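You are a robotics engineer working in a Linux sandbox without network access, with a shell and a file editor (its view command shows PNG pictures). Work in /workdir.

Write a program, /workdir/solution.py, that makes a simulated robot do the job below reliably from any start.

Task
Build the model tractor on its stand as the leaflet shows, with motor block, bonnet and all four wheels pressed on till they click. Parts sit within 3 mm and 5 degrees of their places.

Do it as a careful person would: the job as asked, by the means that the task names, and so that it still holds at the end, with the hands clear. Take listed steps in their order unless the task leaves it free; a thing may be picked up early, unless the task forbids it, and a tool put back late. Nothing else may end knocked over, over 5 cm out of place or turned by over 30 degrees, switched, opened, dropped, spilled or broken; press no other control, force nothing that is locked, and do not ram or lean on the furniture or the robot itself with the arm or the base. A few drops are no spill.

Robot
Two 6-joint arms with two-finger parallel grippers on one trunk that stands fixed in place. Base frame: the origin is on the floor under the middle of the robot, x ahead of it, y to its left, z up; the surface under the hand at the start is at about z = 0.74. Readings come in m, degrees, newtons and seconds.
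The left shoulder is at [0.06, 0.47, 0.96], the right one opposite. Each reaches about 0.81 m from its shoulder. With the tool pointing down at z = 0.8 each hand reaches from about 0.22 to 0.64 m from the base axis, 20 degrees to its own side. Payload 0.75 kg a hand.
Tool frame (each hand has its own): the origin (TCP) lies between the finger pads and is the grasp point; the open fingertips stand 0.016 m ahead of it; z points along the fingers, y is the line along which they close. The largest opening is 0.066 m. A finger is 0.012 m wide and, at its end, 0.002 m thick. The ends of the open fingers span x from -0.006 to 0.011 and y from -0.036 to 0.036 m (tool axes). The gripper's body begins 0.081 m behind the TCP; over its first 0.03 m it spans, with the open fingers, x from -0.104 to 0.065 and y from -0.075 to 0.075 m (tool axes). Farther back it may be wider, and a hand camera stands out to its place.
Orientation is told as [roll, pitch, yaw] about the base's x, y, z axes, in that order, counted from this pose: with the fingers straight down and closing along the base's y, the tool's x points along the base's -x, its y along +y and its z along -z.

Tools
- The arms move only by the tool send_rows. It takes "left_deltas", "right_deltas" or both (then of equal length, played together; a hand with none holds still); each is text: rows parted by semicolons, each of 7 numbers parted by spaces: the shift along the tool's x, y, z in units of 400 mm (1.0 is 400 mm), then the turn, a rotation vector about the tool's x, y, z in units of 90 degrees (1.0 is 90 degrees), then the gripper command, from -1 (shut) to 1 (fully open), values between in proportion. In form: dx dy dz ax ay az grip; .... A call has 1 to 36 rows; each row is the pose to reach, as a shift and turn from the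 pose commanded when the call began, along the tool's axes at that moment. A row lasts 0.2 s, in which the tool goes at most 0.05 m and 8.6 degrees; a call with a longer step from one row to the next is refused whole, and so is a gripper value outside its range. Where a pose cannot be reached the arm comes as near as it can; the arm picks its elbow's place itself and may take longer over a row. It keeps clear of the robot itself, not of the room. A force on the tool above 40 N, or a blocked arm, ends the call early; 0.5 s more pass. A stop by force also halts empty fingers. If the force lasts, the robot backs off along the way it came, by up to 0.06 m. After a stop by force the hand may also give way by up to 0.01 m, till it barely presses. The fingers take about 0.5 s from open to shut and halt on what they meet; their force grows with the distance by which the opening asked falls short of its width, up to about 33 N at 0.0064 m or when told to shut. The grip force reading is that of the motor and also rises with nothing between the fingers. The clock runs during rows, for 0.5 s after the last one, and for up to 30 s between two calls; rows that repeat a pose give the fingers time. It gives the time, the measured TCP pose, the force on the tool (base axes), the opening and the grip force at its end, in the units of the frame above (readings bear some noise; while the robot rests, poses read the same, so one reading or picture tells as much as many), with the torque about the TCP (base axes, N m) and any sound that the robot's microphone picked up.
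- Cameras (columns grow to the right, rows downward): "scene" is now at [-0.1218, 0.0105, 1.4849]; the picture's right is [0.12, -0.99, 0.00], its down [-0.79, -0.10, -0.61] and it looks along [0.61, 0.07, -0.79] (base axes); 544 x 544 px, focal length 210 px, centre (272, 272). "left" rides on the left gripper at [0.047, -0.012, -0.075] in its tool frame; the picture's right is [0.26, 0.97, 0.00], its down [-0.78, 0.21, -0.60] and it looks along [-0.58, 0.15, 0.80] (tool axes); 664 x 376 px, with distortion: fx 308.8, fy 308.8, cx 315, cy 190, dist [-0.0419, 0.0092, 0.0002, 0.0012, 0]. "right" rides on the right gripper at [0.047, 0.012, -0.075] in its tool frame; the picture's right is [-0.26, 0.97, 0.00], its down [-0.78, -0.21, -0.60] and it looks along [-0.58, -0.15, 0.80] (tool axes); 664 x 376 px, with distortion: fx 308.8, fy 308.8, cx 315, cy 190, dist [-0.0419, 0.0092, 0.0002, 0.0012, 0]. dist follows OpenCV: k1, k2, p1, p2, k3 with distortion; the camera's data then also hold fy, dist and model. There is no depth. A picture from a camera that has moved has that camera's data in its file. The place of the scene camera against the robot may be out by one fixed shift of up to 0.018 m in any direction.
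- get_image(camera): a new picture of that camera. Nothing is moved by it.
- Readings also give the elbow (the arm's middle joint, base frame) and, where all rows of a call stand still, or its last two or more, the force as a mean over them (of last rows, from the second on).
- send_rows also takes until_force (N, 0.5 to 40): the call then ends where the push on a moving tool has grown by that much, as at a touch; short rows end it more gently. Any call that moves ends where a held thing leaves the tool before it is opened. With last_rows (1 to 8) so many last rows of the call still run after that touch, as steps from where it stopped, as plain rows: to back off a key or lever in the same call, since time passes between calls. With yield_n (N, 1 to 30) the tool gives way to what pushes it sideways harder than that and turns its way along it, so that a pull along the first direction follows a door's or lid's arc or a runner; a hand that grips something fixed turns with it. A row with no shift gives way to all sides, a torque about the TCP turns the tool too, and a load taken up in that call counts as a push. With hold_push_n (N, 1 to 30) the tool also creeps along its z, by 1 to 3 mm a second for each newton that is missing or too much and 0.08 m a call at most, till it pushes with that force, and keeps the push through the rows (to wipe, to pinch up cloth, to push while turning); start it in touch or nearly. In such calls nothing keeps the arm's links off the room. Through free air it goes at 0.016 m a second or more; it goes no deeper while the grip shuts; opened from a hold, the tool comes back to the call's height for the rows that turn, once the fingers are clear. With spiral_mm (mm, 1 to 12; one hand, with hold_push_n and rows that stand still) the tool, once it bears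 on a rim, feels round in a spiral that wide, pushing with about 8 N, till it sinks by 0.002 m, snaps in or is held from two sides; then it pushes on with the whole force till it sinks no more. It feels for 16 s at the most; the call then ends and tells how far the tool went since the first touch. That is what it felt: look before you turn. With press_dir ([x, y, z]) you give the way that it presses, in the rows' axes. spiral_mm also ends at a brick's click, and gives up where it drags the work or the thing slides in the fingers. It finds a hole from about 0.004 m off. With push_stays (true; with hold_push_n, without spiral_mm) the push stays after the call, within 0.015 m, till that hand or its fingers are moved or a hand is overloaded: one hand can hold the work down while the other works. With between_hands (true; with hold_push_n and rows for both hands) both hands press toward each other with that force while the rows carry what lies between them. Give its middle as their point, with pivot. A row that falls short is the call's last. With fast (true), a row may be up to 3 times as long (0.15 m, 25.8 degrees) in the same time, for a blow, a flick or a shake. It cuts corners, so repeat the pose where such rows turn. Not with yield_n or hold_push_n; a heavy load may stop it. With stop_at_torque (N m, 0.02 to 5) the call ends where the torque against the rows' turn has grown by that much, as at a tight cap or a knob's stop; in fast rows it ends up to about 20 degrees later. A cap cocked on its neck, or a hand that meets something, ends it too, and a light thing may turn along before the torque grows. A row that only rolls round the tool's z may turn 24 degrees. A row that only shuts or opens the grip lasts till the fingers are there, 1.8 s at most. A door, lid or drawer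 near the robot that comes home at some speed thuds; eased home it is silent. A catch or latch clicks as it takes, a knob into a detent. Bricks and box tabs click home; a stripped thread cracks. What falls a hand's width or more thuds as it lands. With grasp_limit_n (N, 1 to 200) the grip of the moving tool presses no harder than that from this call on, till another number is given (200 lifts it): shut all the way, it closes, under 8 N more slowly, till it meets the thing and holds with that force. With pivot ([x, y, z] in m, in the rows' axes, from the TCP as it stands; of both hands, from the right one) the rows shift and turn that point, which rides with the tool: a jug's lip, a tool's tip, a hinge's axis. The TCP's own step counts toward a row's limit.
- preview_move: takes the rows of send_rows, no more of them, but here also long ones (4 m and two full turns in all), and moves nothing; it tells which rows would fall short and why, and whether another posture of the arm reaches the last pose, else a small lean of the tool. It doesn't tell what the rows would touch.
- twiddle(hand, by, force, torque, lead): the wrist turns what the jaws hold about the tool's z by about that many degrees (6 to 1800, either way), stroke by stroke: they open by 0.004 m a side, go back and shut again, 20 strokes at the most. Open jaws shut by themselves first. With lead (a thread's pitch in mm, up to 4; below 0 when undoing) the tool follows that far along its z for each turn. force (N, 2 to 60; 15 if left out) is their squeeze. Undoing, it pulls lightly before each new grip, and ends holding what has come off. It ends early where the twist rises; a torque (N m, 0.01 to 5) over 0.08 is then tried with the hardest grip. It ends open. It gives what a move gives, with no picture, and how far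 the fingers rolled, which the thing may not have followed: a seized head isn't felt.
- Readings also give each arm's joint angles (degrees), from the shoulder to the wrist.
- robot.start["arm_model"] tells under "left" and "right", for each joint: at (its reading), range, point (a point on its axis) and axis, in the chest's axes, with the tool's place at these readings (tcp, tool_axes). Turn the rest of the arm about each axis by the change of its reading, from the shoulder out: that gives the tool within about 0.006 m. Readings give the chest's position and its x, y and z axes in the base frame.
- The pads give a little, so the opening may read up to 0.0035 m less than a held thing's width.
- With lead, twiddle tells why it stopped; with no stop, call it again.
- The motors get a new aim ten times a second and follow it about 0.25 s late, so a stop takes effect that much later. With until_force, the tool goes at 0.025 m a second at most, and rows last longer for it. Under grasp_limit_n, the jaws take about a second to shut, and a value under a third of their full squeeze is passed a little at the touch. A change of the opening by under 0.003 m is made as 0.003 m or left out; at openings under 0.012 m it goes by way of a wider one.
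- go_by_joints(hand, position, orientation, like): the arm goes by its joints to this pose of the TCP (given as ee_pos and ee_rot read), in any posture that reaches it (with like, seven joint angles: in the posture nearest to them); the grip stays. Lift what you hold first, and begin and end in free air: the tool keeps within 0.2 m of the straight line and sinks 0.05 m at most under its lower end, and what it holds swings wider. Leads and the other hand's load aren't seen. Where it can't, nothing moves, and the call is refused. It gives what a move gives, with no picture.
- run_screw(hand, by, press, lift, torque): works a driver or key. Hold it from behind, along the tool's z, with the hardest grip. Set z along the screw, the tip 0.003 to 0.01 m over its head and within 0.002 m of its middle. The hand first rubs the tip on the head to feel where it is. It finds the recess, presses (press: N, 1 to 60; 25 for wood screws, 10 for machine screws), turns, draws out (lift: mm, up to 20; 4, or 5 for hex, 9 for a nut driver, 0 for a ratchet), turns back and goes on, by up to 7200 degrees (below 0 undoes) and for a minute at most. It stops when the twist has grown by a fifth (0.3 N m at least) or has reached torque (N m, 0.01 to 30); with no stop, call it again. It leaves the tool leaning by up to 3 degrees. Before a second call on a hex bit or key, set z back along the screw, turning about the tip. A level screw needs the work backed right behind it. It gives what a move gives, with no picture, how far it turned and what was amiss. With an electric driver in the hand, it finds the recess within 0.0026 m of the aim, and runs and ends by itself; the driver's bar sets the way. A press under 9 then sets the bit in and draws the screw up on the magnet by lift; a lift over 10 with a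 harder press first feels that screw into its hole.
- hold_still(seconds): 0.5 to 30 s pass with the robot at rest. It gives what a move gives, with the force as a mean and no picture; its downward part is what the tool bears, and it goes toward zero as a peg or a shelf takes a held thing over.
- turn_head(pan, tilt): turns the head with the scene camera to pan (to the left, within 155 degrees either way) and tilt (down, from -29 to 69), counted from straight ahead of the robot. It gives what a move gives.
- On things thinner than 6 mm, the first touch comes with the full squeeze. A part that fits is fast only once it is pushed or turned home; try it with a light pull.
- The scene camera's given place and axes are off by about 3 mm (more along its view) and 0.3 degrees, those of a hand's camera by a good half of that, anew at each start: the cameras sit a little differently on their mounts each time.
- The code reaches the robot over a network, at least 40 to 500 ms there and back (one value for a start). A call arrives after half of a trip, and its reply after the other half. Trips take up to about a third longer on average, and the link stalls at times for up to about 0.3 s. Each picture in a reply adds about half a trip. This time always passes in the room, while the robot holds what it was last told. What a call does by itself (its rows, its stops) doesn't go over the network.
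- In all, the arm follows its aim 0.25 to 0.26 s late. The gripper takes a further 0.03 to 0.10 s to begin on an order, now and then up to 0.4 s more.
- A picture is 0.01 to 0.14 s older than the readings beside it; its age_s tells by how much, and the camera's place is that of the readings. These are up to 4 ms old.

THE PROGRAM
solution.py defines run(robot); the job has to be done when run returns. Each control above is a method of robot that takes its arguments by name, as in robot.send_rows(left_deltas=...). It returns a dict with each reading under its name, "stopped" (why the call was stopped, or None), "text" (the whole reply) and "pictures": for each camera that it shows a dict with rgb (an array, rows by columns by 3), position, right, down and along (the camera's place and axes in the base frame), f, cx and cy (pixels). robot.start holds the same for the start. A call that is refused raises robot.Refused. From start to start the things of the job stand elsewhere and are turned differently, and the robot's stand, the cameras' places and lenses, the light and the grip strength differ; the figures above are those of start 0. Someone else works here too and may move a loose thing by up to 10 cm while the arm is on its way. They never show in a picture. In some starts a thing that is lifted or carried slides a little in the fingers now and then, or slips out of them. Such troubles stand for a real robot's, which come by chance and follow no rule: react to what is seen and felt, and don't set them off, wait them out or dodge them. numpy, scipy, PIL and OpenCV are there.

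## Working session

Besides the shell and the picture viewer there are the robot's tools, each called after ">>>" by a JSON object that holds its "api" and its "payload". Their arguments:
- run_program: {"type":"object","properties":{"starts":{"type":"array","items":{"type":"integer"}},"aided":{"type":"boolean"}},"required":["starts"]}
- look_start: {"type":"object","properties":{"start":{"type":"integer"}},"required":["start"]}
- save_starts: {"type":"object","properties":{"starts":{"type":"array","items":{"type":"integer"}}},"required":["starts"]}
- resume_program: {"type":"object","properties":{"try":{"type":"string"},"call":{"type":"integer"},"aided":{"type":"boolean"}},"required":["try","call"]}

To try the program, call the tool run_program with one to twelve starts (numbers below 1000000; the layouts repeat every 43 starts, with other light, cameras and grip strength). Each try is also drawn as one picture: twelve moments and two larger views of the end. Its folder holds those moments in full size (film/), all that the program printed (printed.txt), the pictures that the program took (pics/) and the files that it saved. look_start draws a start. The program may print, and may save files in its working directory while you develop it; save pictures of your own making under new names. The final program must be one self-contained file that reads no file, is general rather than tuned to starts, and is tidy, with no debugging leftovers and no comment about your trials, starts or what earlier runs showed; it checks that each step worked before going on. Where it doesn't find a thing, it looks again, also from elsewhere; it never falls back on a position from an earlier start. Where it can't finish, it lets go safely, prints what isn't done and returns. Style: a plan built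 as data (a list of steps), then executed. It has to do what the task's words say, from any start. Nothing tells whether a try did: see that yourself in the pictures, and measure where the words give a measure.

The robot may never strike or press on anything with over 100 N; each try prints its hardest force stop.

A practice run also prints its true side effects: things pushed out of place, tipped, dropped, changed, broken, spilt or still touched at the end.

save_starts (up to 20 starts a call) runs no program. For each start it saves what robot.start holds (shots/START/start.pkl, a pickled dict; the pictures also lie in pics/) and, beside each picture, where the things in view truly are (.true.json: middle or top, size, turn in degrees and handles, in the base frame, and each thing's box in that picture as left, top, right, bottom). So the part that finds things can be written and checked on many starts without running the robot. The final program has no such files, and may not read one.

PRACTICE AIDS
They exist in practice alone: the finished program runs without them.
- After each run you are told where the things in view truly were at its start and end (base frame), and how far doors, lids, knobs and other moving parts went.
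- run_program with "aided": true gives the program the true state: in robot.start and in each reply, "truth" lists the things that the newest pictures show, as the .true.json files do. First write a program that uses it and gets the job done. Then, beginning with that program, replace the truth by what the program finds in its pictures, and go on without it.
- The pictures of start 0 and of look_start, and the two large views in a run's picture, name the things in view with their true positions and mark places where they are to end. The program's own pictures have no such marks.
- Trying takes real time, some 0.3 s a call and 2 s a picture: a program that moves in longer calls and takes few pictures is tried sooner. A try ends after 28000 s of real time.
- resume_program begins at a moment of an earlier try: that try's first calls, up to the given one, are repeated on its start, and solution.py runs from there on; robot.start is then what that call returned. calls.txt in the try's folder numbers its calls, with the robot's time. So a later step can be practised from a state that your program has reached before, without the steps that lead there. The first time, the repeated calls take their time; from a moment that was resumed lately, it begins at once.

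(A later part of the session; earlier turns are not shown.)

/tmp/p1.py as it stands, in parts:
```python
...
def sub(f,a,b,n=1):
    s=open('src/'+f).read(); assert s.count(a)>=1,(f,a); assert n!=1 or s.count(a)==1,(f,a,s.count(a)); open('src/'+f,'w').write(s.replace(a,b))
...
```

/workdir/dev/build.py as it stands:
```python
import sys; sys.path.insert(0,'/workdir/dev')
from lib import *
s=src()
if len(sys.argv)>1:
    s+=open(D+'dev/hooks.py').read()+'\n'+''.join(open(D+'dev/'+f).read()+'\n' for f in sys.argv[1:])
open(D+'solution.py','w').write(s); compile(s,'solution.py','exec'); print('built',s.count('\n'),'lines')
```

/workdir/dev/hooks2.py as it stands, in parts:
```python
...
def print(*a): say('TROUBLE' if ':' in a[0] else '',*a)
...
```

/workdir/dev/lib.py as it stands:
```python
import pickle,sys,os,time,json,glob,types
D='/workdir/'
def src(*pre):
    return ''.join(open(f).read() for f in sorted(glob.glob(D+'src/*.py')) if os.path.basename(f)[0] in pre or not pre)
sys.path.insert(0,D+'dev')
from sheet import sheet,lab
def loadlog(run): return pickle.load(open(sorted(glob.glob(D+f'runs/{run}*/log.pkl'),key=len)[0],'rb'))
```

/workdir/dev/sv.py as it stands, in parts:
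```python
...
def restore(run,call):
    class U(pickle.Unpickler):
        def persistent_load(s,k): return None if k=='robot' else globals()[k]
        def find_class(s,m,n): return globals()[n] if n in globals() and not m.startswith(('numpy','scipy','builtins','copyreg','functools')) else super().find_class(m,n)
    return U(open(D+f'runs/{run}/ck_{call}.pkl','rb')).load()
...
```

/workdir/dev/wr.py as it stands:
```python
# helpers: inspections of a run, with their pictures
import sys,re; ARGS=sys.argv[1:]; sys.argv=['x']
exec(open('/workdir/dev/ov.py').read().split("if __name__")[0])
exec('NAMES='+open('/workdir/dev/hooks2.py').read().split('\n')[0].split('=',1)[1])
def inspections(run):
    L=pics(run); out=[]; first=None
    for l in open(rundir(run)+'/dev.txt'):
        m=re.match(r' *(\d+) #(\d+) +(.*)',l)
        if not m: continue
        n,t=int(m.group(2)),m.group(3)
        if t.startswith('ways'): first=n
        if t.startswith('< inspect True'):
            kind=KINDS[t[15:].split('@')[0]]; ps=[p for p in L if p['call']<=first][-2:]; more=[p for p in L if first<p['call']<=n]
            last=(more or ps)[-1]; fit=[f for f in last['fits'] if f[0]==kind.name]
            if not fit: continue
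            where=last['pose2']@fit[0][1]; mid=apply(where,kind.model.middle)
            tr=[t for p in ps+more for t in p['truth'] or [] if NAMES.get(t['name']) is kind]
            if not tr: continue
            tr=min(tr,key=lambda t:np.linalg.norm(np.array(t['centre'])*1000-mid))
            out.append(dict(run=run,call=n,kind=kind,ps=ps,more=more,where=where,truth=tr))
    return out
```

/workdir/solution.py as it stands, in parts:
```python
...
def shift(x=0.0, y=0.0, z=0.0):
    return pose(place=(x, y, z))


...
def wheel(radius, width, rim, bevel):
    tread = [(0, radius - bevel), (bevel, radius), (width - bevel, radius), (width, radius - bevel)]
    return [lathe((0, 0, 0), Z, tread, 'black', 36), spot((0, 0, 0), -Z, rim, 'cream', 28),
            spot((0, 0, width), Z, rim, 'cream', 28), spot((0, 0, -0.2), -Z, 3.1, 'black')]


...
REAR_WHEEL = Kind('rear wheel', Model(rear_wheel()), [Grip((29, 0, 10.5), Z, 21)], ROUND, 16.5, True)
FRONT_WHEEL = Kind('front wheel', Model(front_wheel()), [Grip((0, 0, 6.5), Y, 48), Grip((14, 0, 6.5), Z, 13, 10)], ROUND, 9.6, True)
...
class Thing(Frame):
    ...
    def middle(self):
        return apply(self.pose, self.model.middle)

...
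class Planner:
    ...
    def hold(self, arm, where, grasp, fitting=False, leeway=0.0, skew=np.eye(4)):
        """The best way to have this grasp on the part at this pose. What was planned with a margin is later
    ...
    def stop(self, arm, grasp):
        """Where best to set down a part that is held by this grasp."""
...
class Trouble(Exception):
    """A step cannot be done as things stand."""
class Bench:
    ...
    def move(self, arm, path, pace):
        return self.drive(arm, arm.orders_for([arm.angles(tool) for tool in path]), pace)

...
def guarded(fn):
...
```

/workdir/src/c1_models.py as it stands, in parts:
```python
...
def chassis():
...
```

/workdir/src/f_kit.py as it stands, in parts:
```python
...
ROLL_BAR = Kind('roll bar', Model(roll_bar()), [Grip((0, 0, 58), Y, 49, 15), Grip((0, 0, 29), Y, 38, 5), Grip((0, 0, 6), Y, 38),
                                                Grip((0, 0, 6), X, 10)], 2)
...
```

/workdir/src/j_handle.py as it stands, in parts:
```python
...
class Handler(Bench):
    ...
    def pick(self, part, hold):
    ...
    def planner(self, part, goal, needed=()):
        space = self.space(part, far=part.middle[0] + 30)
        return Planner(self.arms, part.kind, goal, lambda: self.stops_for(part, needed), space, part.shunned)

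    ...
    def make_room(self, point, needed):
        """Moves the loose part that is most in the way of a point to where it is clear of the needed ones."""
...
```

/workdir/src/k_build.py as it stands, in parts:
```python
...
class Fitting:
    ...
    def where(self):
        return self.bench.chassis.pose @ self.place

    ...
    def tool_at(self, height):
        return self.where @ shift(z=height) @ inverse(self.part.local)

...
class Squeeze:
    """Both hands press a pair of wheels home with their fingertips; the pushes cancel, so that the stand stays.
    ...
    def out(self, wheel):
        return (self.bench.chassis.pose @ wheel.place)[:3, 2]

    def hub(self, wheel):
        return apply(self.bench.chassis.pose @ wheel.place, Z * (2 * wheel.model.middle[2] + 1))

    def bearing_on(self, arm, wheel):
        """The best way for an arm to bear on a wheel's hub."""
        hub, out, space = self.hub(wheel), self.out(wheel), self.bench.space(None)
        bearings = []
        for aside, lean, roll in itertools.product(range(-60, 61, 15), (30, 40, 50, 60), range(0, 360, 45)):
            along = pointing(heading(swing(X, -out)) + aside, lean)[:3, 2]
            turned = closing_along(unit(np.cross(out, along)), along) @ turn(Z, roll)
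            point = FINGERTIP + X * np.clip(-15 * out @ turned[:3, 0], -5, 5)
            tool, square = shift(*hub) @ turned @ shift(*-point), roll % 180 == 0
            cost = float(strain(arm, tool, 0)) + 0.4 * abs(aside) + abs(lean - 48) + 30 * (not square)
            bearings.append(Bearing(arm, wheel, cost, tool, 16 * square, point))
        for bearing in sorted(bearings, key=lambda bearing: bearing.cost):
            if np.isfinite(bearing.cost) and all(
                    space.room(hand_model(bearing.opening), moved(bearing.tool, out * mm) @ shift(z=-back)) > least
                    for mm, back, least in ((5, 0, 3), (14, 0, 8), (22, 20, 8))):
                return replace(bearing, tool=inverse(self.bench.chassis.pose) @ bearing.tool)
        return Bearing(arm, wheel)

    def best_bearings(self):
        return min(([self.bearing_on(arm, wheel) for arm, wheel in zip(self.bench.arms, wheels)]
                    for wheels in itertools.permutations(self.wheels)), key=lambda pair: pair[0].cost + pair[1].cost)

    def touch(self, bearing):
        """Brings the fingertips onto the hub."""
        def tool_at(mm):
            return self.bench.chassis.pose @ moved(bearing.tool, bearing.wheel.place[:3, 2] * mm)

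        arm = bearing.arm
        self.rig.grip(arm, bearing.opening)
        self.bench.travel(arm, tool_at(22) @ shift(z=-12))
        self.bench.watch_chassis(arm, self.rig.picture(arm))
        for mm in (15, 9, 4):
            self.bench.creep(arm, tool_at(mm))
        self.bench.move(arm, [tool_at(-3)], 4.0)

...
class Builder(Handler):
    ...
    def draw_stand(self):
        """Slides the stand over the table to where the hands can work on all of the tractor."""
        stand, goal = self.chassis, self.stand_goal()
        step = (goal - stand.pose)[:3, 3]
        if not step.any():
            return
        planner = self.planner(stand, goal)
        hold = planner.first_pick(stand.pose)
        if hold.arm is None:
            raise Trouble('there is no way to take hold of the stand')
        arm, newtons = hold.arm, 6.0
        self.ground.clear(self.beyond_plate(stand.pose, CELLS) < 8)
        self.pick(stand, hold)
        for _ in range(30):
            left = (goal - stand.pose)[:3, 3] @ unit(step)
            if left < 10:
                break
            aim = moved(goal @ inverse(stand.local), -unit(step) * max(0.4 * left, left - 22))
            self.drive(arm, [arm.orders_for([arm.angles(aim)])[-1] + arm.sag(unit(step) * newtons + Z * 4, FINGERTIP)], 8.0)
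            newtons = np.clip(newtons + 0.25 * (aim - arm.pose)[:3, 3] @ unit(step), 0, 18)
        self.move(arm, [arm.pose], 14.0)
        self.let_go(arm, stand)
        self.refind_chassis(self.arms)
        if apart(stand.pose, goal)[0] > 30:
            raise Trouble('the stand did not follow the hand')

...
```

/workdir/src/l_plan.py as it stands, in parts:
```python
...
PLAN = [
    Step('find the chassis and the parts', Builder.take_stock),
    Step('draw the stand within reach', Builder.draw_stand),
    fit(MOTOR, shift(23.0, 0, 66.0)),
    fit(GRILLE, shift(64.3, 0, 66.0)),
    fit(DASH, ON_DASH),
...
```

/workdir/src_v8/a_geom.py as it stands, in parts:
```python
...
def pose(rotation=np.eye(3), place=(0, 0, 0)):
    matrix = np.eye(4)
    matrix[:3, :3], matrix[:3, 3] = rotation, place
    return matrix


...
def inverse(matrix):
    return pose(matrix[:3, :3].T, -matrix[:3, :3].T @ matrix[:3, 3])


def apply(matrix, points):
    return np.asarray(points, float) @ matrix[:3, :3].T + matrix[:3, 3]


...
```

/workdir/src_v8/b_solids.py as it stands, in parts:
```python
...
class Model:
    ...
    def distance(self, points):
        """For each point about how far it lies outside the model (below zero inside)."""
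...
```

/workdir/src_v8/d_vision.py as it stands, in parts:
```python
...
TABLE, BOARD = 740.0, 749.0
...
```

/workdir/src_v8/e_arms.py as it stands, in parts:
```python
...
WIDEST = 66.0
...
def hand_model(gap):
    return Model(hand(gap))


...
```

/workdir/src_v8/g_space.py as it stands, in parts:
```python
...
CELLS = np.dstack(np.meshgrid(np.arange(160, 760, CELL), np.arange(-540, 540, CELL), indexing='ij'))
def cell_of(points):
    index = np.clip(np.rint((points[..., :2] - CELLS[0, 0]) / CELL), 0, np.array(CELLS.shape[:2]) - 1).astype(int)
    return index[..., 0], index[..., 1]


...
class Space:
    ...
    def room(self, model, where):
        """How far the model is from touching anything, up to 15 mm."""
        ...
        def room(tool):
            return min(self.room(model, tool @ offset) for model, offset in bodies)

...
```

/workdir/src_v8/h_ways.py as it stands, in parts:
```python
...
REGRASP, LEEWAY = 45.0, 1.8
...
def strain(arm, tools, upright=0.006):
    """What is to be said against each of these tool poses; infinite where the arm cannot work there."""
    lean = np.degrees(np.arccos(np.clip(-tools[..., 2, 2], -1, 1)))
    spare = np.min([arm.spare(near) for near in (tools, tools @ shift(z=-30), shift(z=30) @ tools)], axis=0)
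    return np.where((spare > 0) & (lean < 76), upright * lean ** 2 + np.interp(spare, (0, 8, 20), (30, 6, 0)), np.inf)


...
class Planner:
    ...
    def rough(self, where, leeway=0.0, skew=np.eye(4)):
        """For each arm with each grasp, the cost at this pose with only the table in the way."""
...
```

```bash
cd /workdir; cat > /tmp/q3.py <<'E'
exec(open('/workdir/dev/sv.py').read())
b=restore('017_start44',1021)
for p in b.parts: p.misses=[]; p.doubts=[]
part=[p for p in b.parts if p.kind is ROLL_BAR][0]
print(part.pose.round(2), part.middle)
pl=b.planner(part,b.chassis.pose@PLAN[16].details[1])
print('finish',np.isfinite(pl.finish).sum(),len(pl.finish))
r=pl.rough(part.pose,LEEWAY); print('rough',np.isfinite(r).sum())
for i in np.nonzero(np.isfinite(r))[0][:400:12]:
    arm,g=pl.holders[i]; best=[]
    for like in part.kind.likenesses:
        t=part.pose@like@g.tool
        if np.isfinite(strain(arm,t)):
            m=hand_model(min(WIDEST,g.width+8)); c=apply(t,m.corners); sp=pl.space
            best.append((round(sp.room(m,t),1),round((c[:,2]-sp.floor[cell_of(c)]).min(),1),round((c[:,2]-TABLE).min(),1),t[:3,2].round(1)))
    print(arm.name,g.width,round(r[i]),round(pl.finish[i]) if np.isfinite(pl.finish[i]) else None,best)
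x=int((545-160)/3); print([(int(CELLS[x,j,1]),int(b.floor[x,j])) for j in range(148,160)])
E
export OMP_NUM_THREADS=1 OPENBLAS_NUM_THREADS=1; python3 /tmp/q3.py | cut -c1-200
```

```text
Traceback (most recent call last):
  File "/tmp/q3.py", line 2, in <module>
    b=restore('017_start44',1021)
  File "<string>", line 25, in restore
FileNotFoundError: [Errno 2] No such file or directory: '/workdir/runs/017_start44/ck_1021.pkl'
```

```bash
cd /workdir; sed -i "s/restore('017_start44',1021)/restore('017_start44',909)/; s/^print(part.pose.round(2), part.middle)/i=inspections('017_start44')[-1]; part.restart(None,i['where'],spread(1,1),i['where']); print(part.middle)/" /tmp/q3.py; export OMP_NUM_THREADS=1 OPENBLAS_NUM_THREADS=1; python3 /tmp/q3.py | cut -c1-200
```

```text
[557.7 -50.2 743.9]
finish 68 942
rough 56
right 49 12 None [(np.float64(-13.0), np.float64(-9.1), np.float64(-0.8), array([ 0.6,  0.2, -0.7]))]
right 38 11 None [(np.float64(-27.8), np.float64(-7.6), np.float64(0.9), array([ 0.6,  0.2, -0.7]))]
right 38 11 None [(np.float64(-32.4), np.float64(-6.3), np.float64(2.2), array([ 0.6,  0.2, -0.7]))]
right 38 7 None [(np.float64(-15.5), np.float64(0.9), np.float64(9.4), array([ 0.2,  0. , -1. ]))]
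right 38 4 None [(np.float64(-26.9), np.float64(-0.8), np.float64(7.7), array([ 0.4,  0.1, -0.9]))]
[(-96, 749), (-93, 749), (-90, 749), (-87, 749), (-84, 749), (-81, 749), (-78, 749), (-75, 749), (-72, 749), (-69, 749), (-66, 740), (-63, 740)]
```

```bash
cd /workdir; python3 - <<'E'
s=open('/tmp/q3.py').read()
s=s[:s.index('for i in np.nonzero')]+'''
sp=pl.space; print('far',sp.far, b.chassis.pose[:3,3])
for i in np.nonzero(np.isfinite(r))[0]:
    arm,g=pl.holders[i]
    for like in part.kind.likenesses:
        t=part.pose@like@g.tool
        if np.isfinite(strain(arm,t)):
            m=hand_model(min(WIDEST,g.width+8)); c=apply(t,m.corners); d=m.distance(apply(inverse(t),sp.points))
            if d.min()>-8: print(arm.name,g.width,'%.0f'%r[i],'%.0f'%pl.finish[i],'things %.1f floor %.1f table %.1f far %.0f'%(d.min(),(c[:,2]-sp.floor[cell_of(c)]).min(),(c[:,2]-TABLE).min(),(sp.far-c[:,0]+.58*(c[:,2]-TABLE)).min()),t[:3,2].round(1),t[:3,0].round(1))
'''
open('/tmp/q3.py','w').write(s)
E
export OMP_NUM_THREADS=1 OPENBLAS_NUM_THREADS=1; python3 /tmp/q3.py | cut -c1-200 | head -40
```

```text
[557.7 -50.2 743.9]
finish 68 942
rough 56
far 641.0 [364.4  -6.5 740. ]
right 49 25 inf things -0.3 floor -8.0 table 0.3 far 57 [ 0.4  0.1 -0.9] [-0.9 -0.2 -0.5]
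right 49 25 inf things -0.3 floor -8.0 table 0.3 far 57 [ 0.4  0.1 -0.9] [-0.9 -0.2 -0.5]
```

```bash
cd /workdir; python3 - <<'E'
exec(open('/tmp/p1.py').read())
sub('k_build.py',"""    def hub(self, wheel):
        return apply(self.bench.chassis.pose @ wheel.place, Z * (2 * wheel.model.middle[2] + 1))""","""    def hub(self, wheel):
        \"\"\"Where a fingertip meets the middle of a wheel that stands at its catch.\"\"\"
        return apply(self.bench.chassis.pose @ wheel.place, Z * (2 * wheel.model.middle[2] + 3.5))""")
sub('k_build.py',"self.bench.move(arm, [tool_at(-3)], 4.0)","self.bench.move(arm, [tool_at(-1.5)], 4.0)")
sub('k_build.py',"for mm, back, least in ((5, 0, 3), (14, 0, 8), (22, 20, 8))):","for mm, back, least in ((3, 0, 3), (12, 0, 8), (20, 20, 8))):")
sub('k_build.py',"tool_at(22) @ shift(z=-12)","tool_at(20) @ shift(z=-12)")
sub('k_build.py',"for mm in (15, 9, 4):","for mm in (14, 9, 4):")
sub('j_handle.py','''        if hold.arm is None:
            raise Trouble(f'there is no way to take the {part.kind.name}')
        self.pick(part, hold)
''','''        try:
            if hold.arm is None:
                raise Trouble(f'there is no way to take the {part.kind.name}')
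            self.pick(part, hold)
        except Trouble:
            part.misses.append(part.middle)
            raise
''')
E
cat > dev/lint.py <<'E'
import ast,builtins,sys,symtable,re
s=open('/workdir/solution.py').read(); t=ast.parse(s)
top=symtable.symtable(s,'s','exec'); G={x.get_name() for x in top.get_symbols() if x.is_assigned() or x.is_imported() or x.is_namespace()}|set(dir(builtins))
def walk(tb):
    for x in tb.get_symbols():
        if x.is_global() and x.get_name() not in G: print('undefined',x.get_name(),'in',tb.get_name())
        if tb.get_type()=='function' and x.is_local() and not x.is_referenced() and not x.is_parameter() and not x.get_name().startswith(('_','.')) and not any(x.get_name() in c.get_identifiers() for c in tb.get_children()): print('unused local',x.get_name(),'in',tb.get_name())
    for c in tb.get_children(): walk(c)
walk(top)
names=[n.name for n in ast.walk(t) if isinstance(n,(ast.FunctionDef,ast.ClassDef))]+[x for x in G if x not in dir(builtins)]
for n in sorted(set(names)):
    if len(re.findall(r'\b'+n+r'\b',s))<2 and n not in('run','__init__'): print('unused',n)
attrs={n.attr for n in ast.walk(t) if isinstance(n,ast.Attribute) and isinstance(n.ctx,ast.Store)}|set(names)|{n.target.id for n in ast.walk(t) if isinstance(n,ast.AnnAssign)}|{x.id for c in ast.walk(t) if isinstance(c,ast.ClassDef) for n in c.body if isinstance(n,ast.Assign) for x in ast.walk(n) if isinstance(x,ast.Name)}
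for n in ast.walk(t):
    if isinstance(n,ast.Attribute) and n.attr not in attrs and (isinstance(n.value,ast.Name) and n.value.id in('self','bench','part','arm','bearing','planner','hold','wheel','fitting') or isinstance(n.value,ast.Attribute) and n.value.attr in('bench','rig','part','arm','kind')): print('attr?',n.attr,n.lineno)
print('long lines',[i+1 for i,l in enumerate(s.split('\n')) if len(l)>130])
E
python3 dev/build.py; python3 dev/lint.py; cat > dev/x8.py <<'E'
CAP=3100
run=guarded(dev_run)
E
export OMP_NUM_THREADS=1 OPENBLAS_NUM_THREADS=1
cat > /tmp/q4.py <<'E'
exec(open('/workdir/dev/sv.py').read())
import time
for run,call,kind in (('017_start58',362,REAR_WHEEL),('017_start82',486,FRONT_WHEEL)):
    b=restore(run,call)
    for p in b.parts: p.misses=[]; p.doubts=[]
    s=Squeeze(b,[p for p in b.parts if p.kind is kind]); t=time.time()
    bs=s.best_bearings(); print([(x.arm.name,x.cost,x.opening) for x in bs],time.time()-t)
    for x in bs:
        if x.tool is None:
            b.locate=lambda p:print('locate',p.kind.name)
            def take(part,planner):
                h=planner.pick(part.pose); print('pick',h.cost,h.arm and h.arm.name); st=planner.stop(h.arm,h.grasp); print('stop',st.cost,st.where[:3,3],st.where[2,2],part.middle,time.time()-t)
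            b.take=take; b.set_aside=lambda *a:None
            b.make_room(s.hub(x.wheel)+s.out(x.wheel)*60,list(map(s.hub,s.wheels)))
E
python3 /tmp/q4.py
```

```text
built 2761 lines
unused local around in lathe
unused local grow in lathe
unused local y in prism
unused local ways in hull
unused local outer in mudguard
unused local r in genexpr
unused local finger in fingers
unused local first in play
unused local body in flips
unused local tally in add
unused local x in groove_contrast
unused local degrees in climbed
unused local axis in climbed
unused local middle in climbed
unused local slack in polished
unused local distinct in guesses
unused local distinct in right_way_round
unused local tools in rough
unused local view in measure
unused local others in close_search
unused local arm in locate
unused local things in genexpr
unused local lying in stops_for
unused local sags in press
unused local newtons in press
long lines [408, 1186, 1250, 1403, 1569, 1574, 1577, 2016, 2165]
[('left', 2.0, 16), ('right', 59.06369689206557, 0)] 2.855935573577881
[('left', 2.0, 16), ('right', 1000.0, 0.0)] 4.151206016540527
locate roll bar
pick 5.005816551893689 right
stop 78.11460506916046 [ 415. -399.  740.] 1.0 [ 303.  -133.4  790.4] 9.084055662155151
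```

```bash
cd /workdir; python3 dev/build.py hooks2.py x8.py
```

```text
built 2953 lines
```

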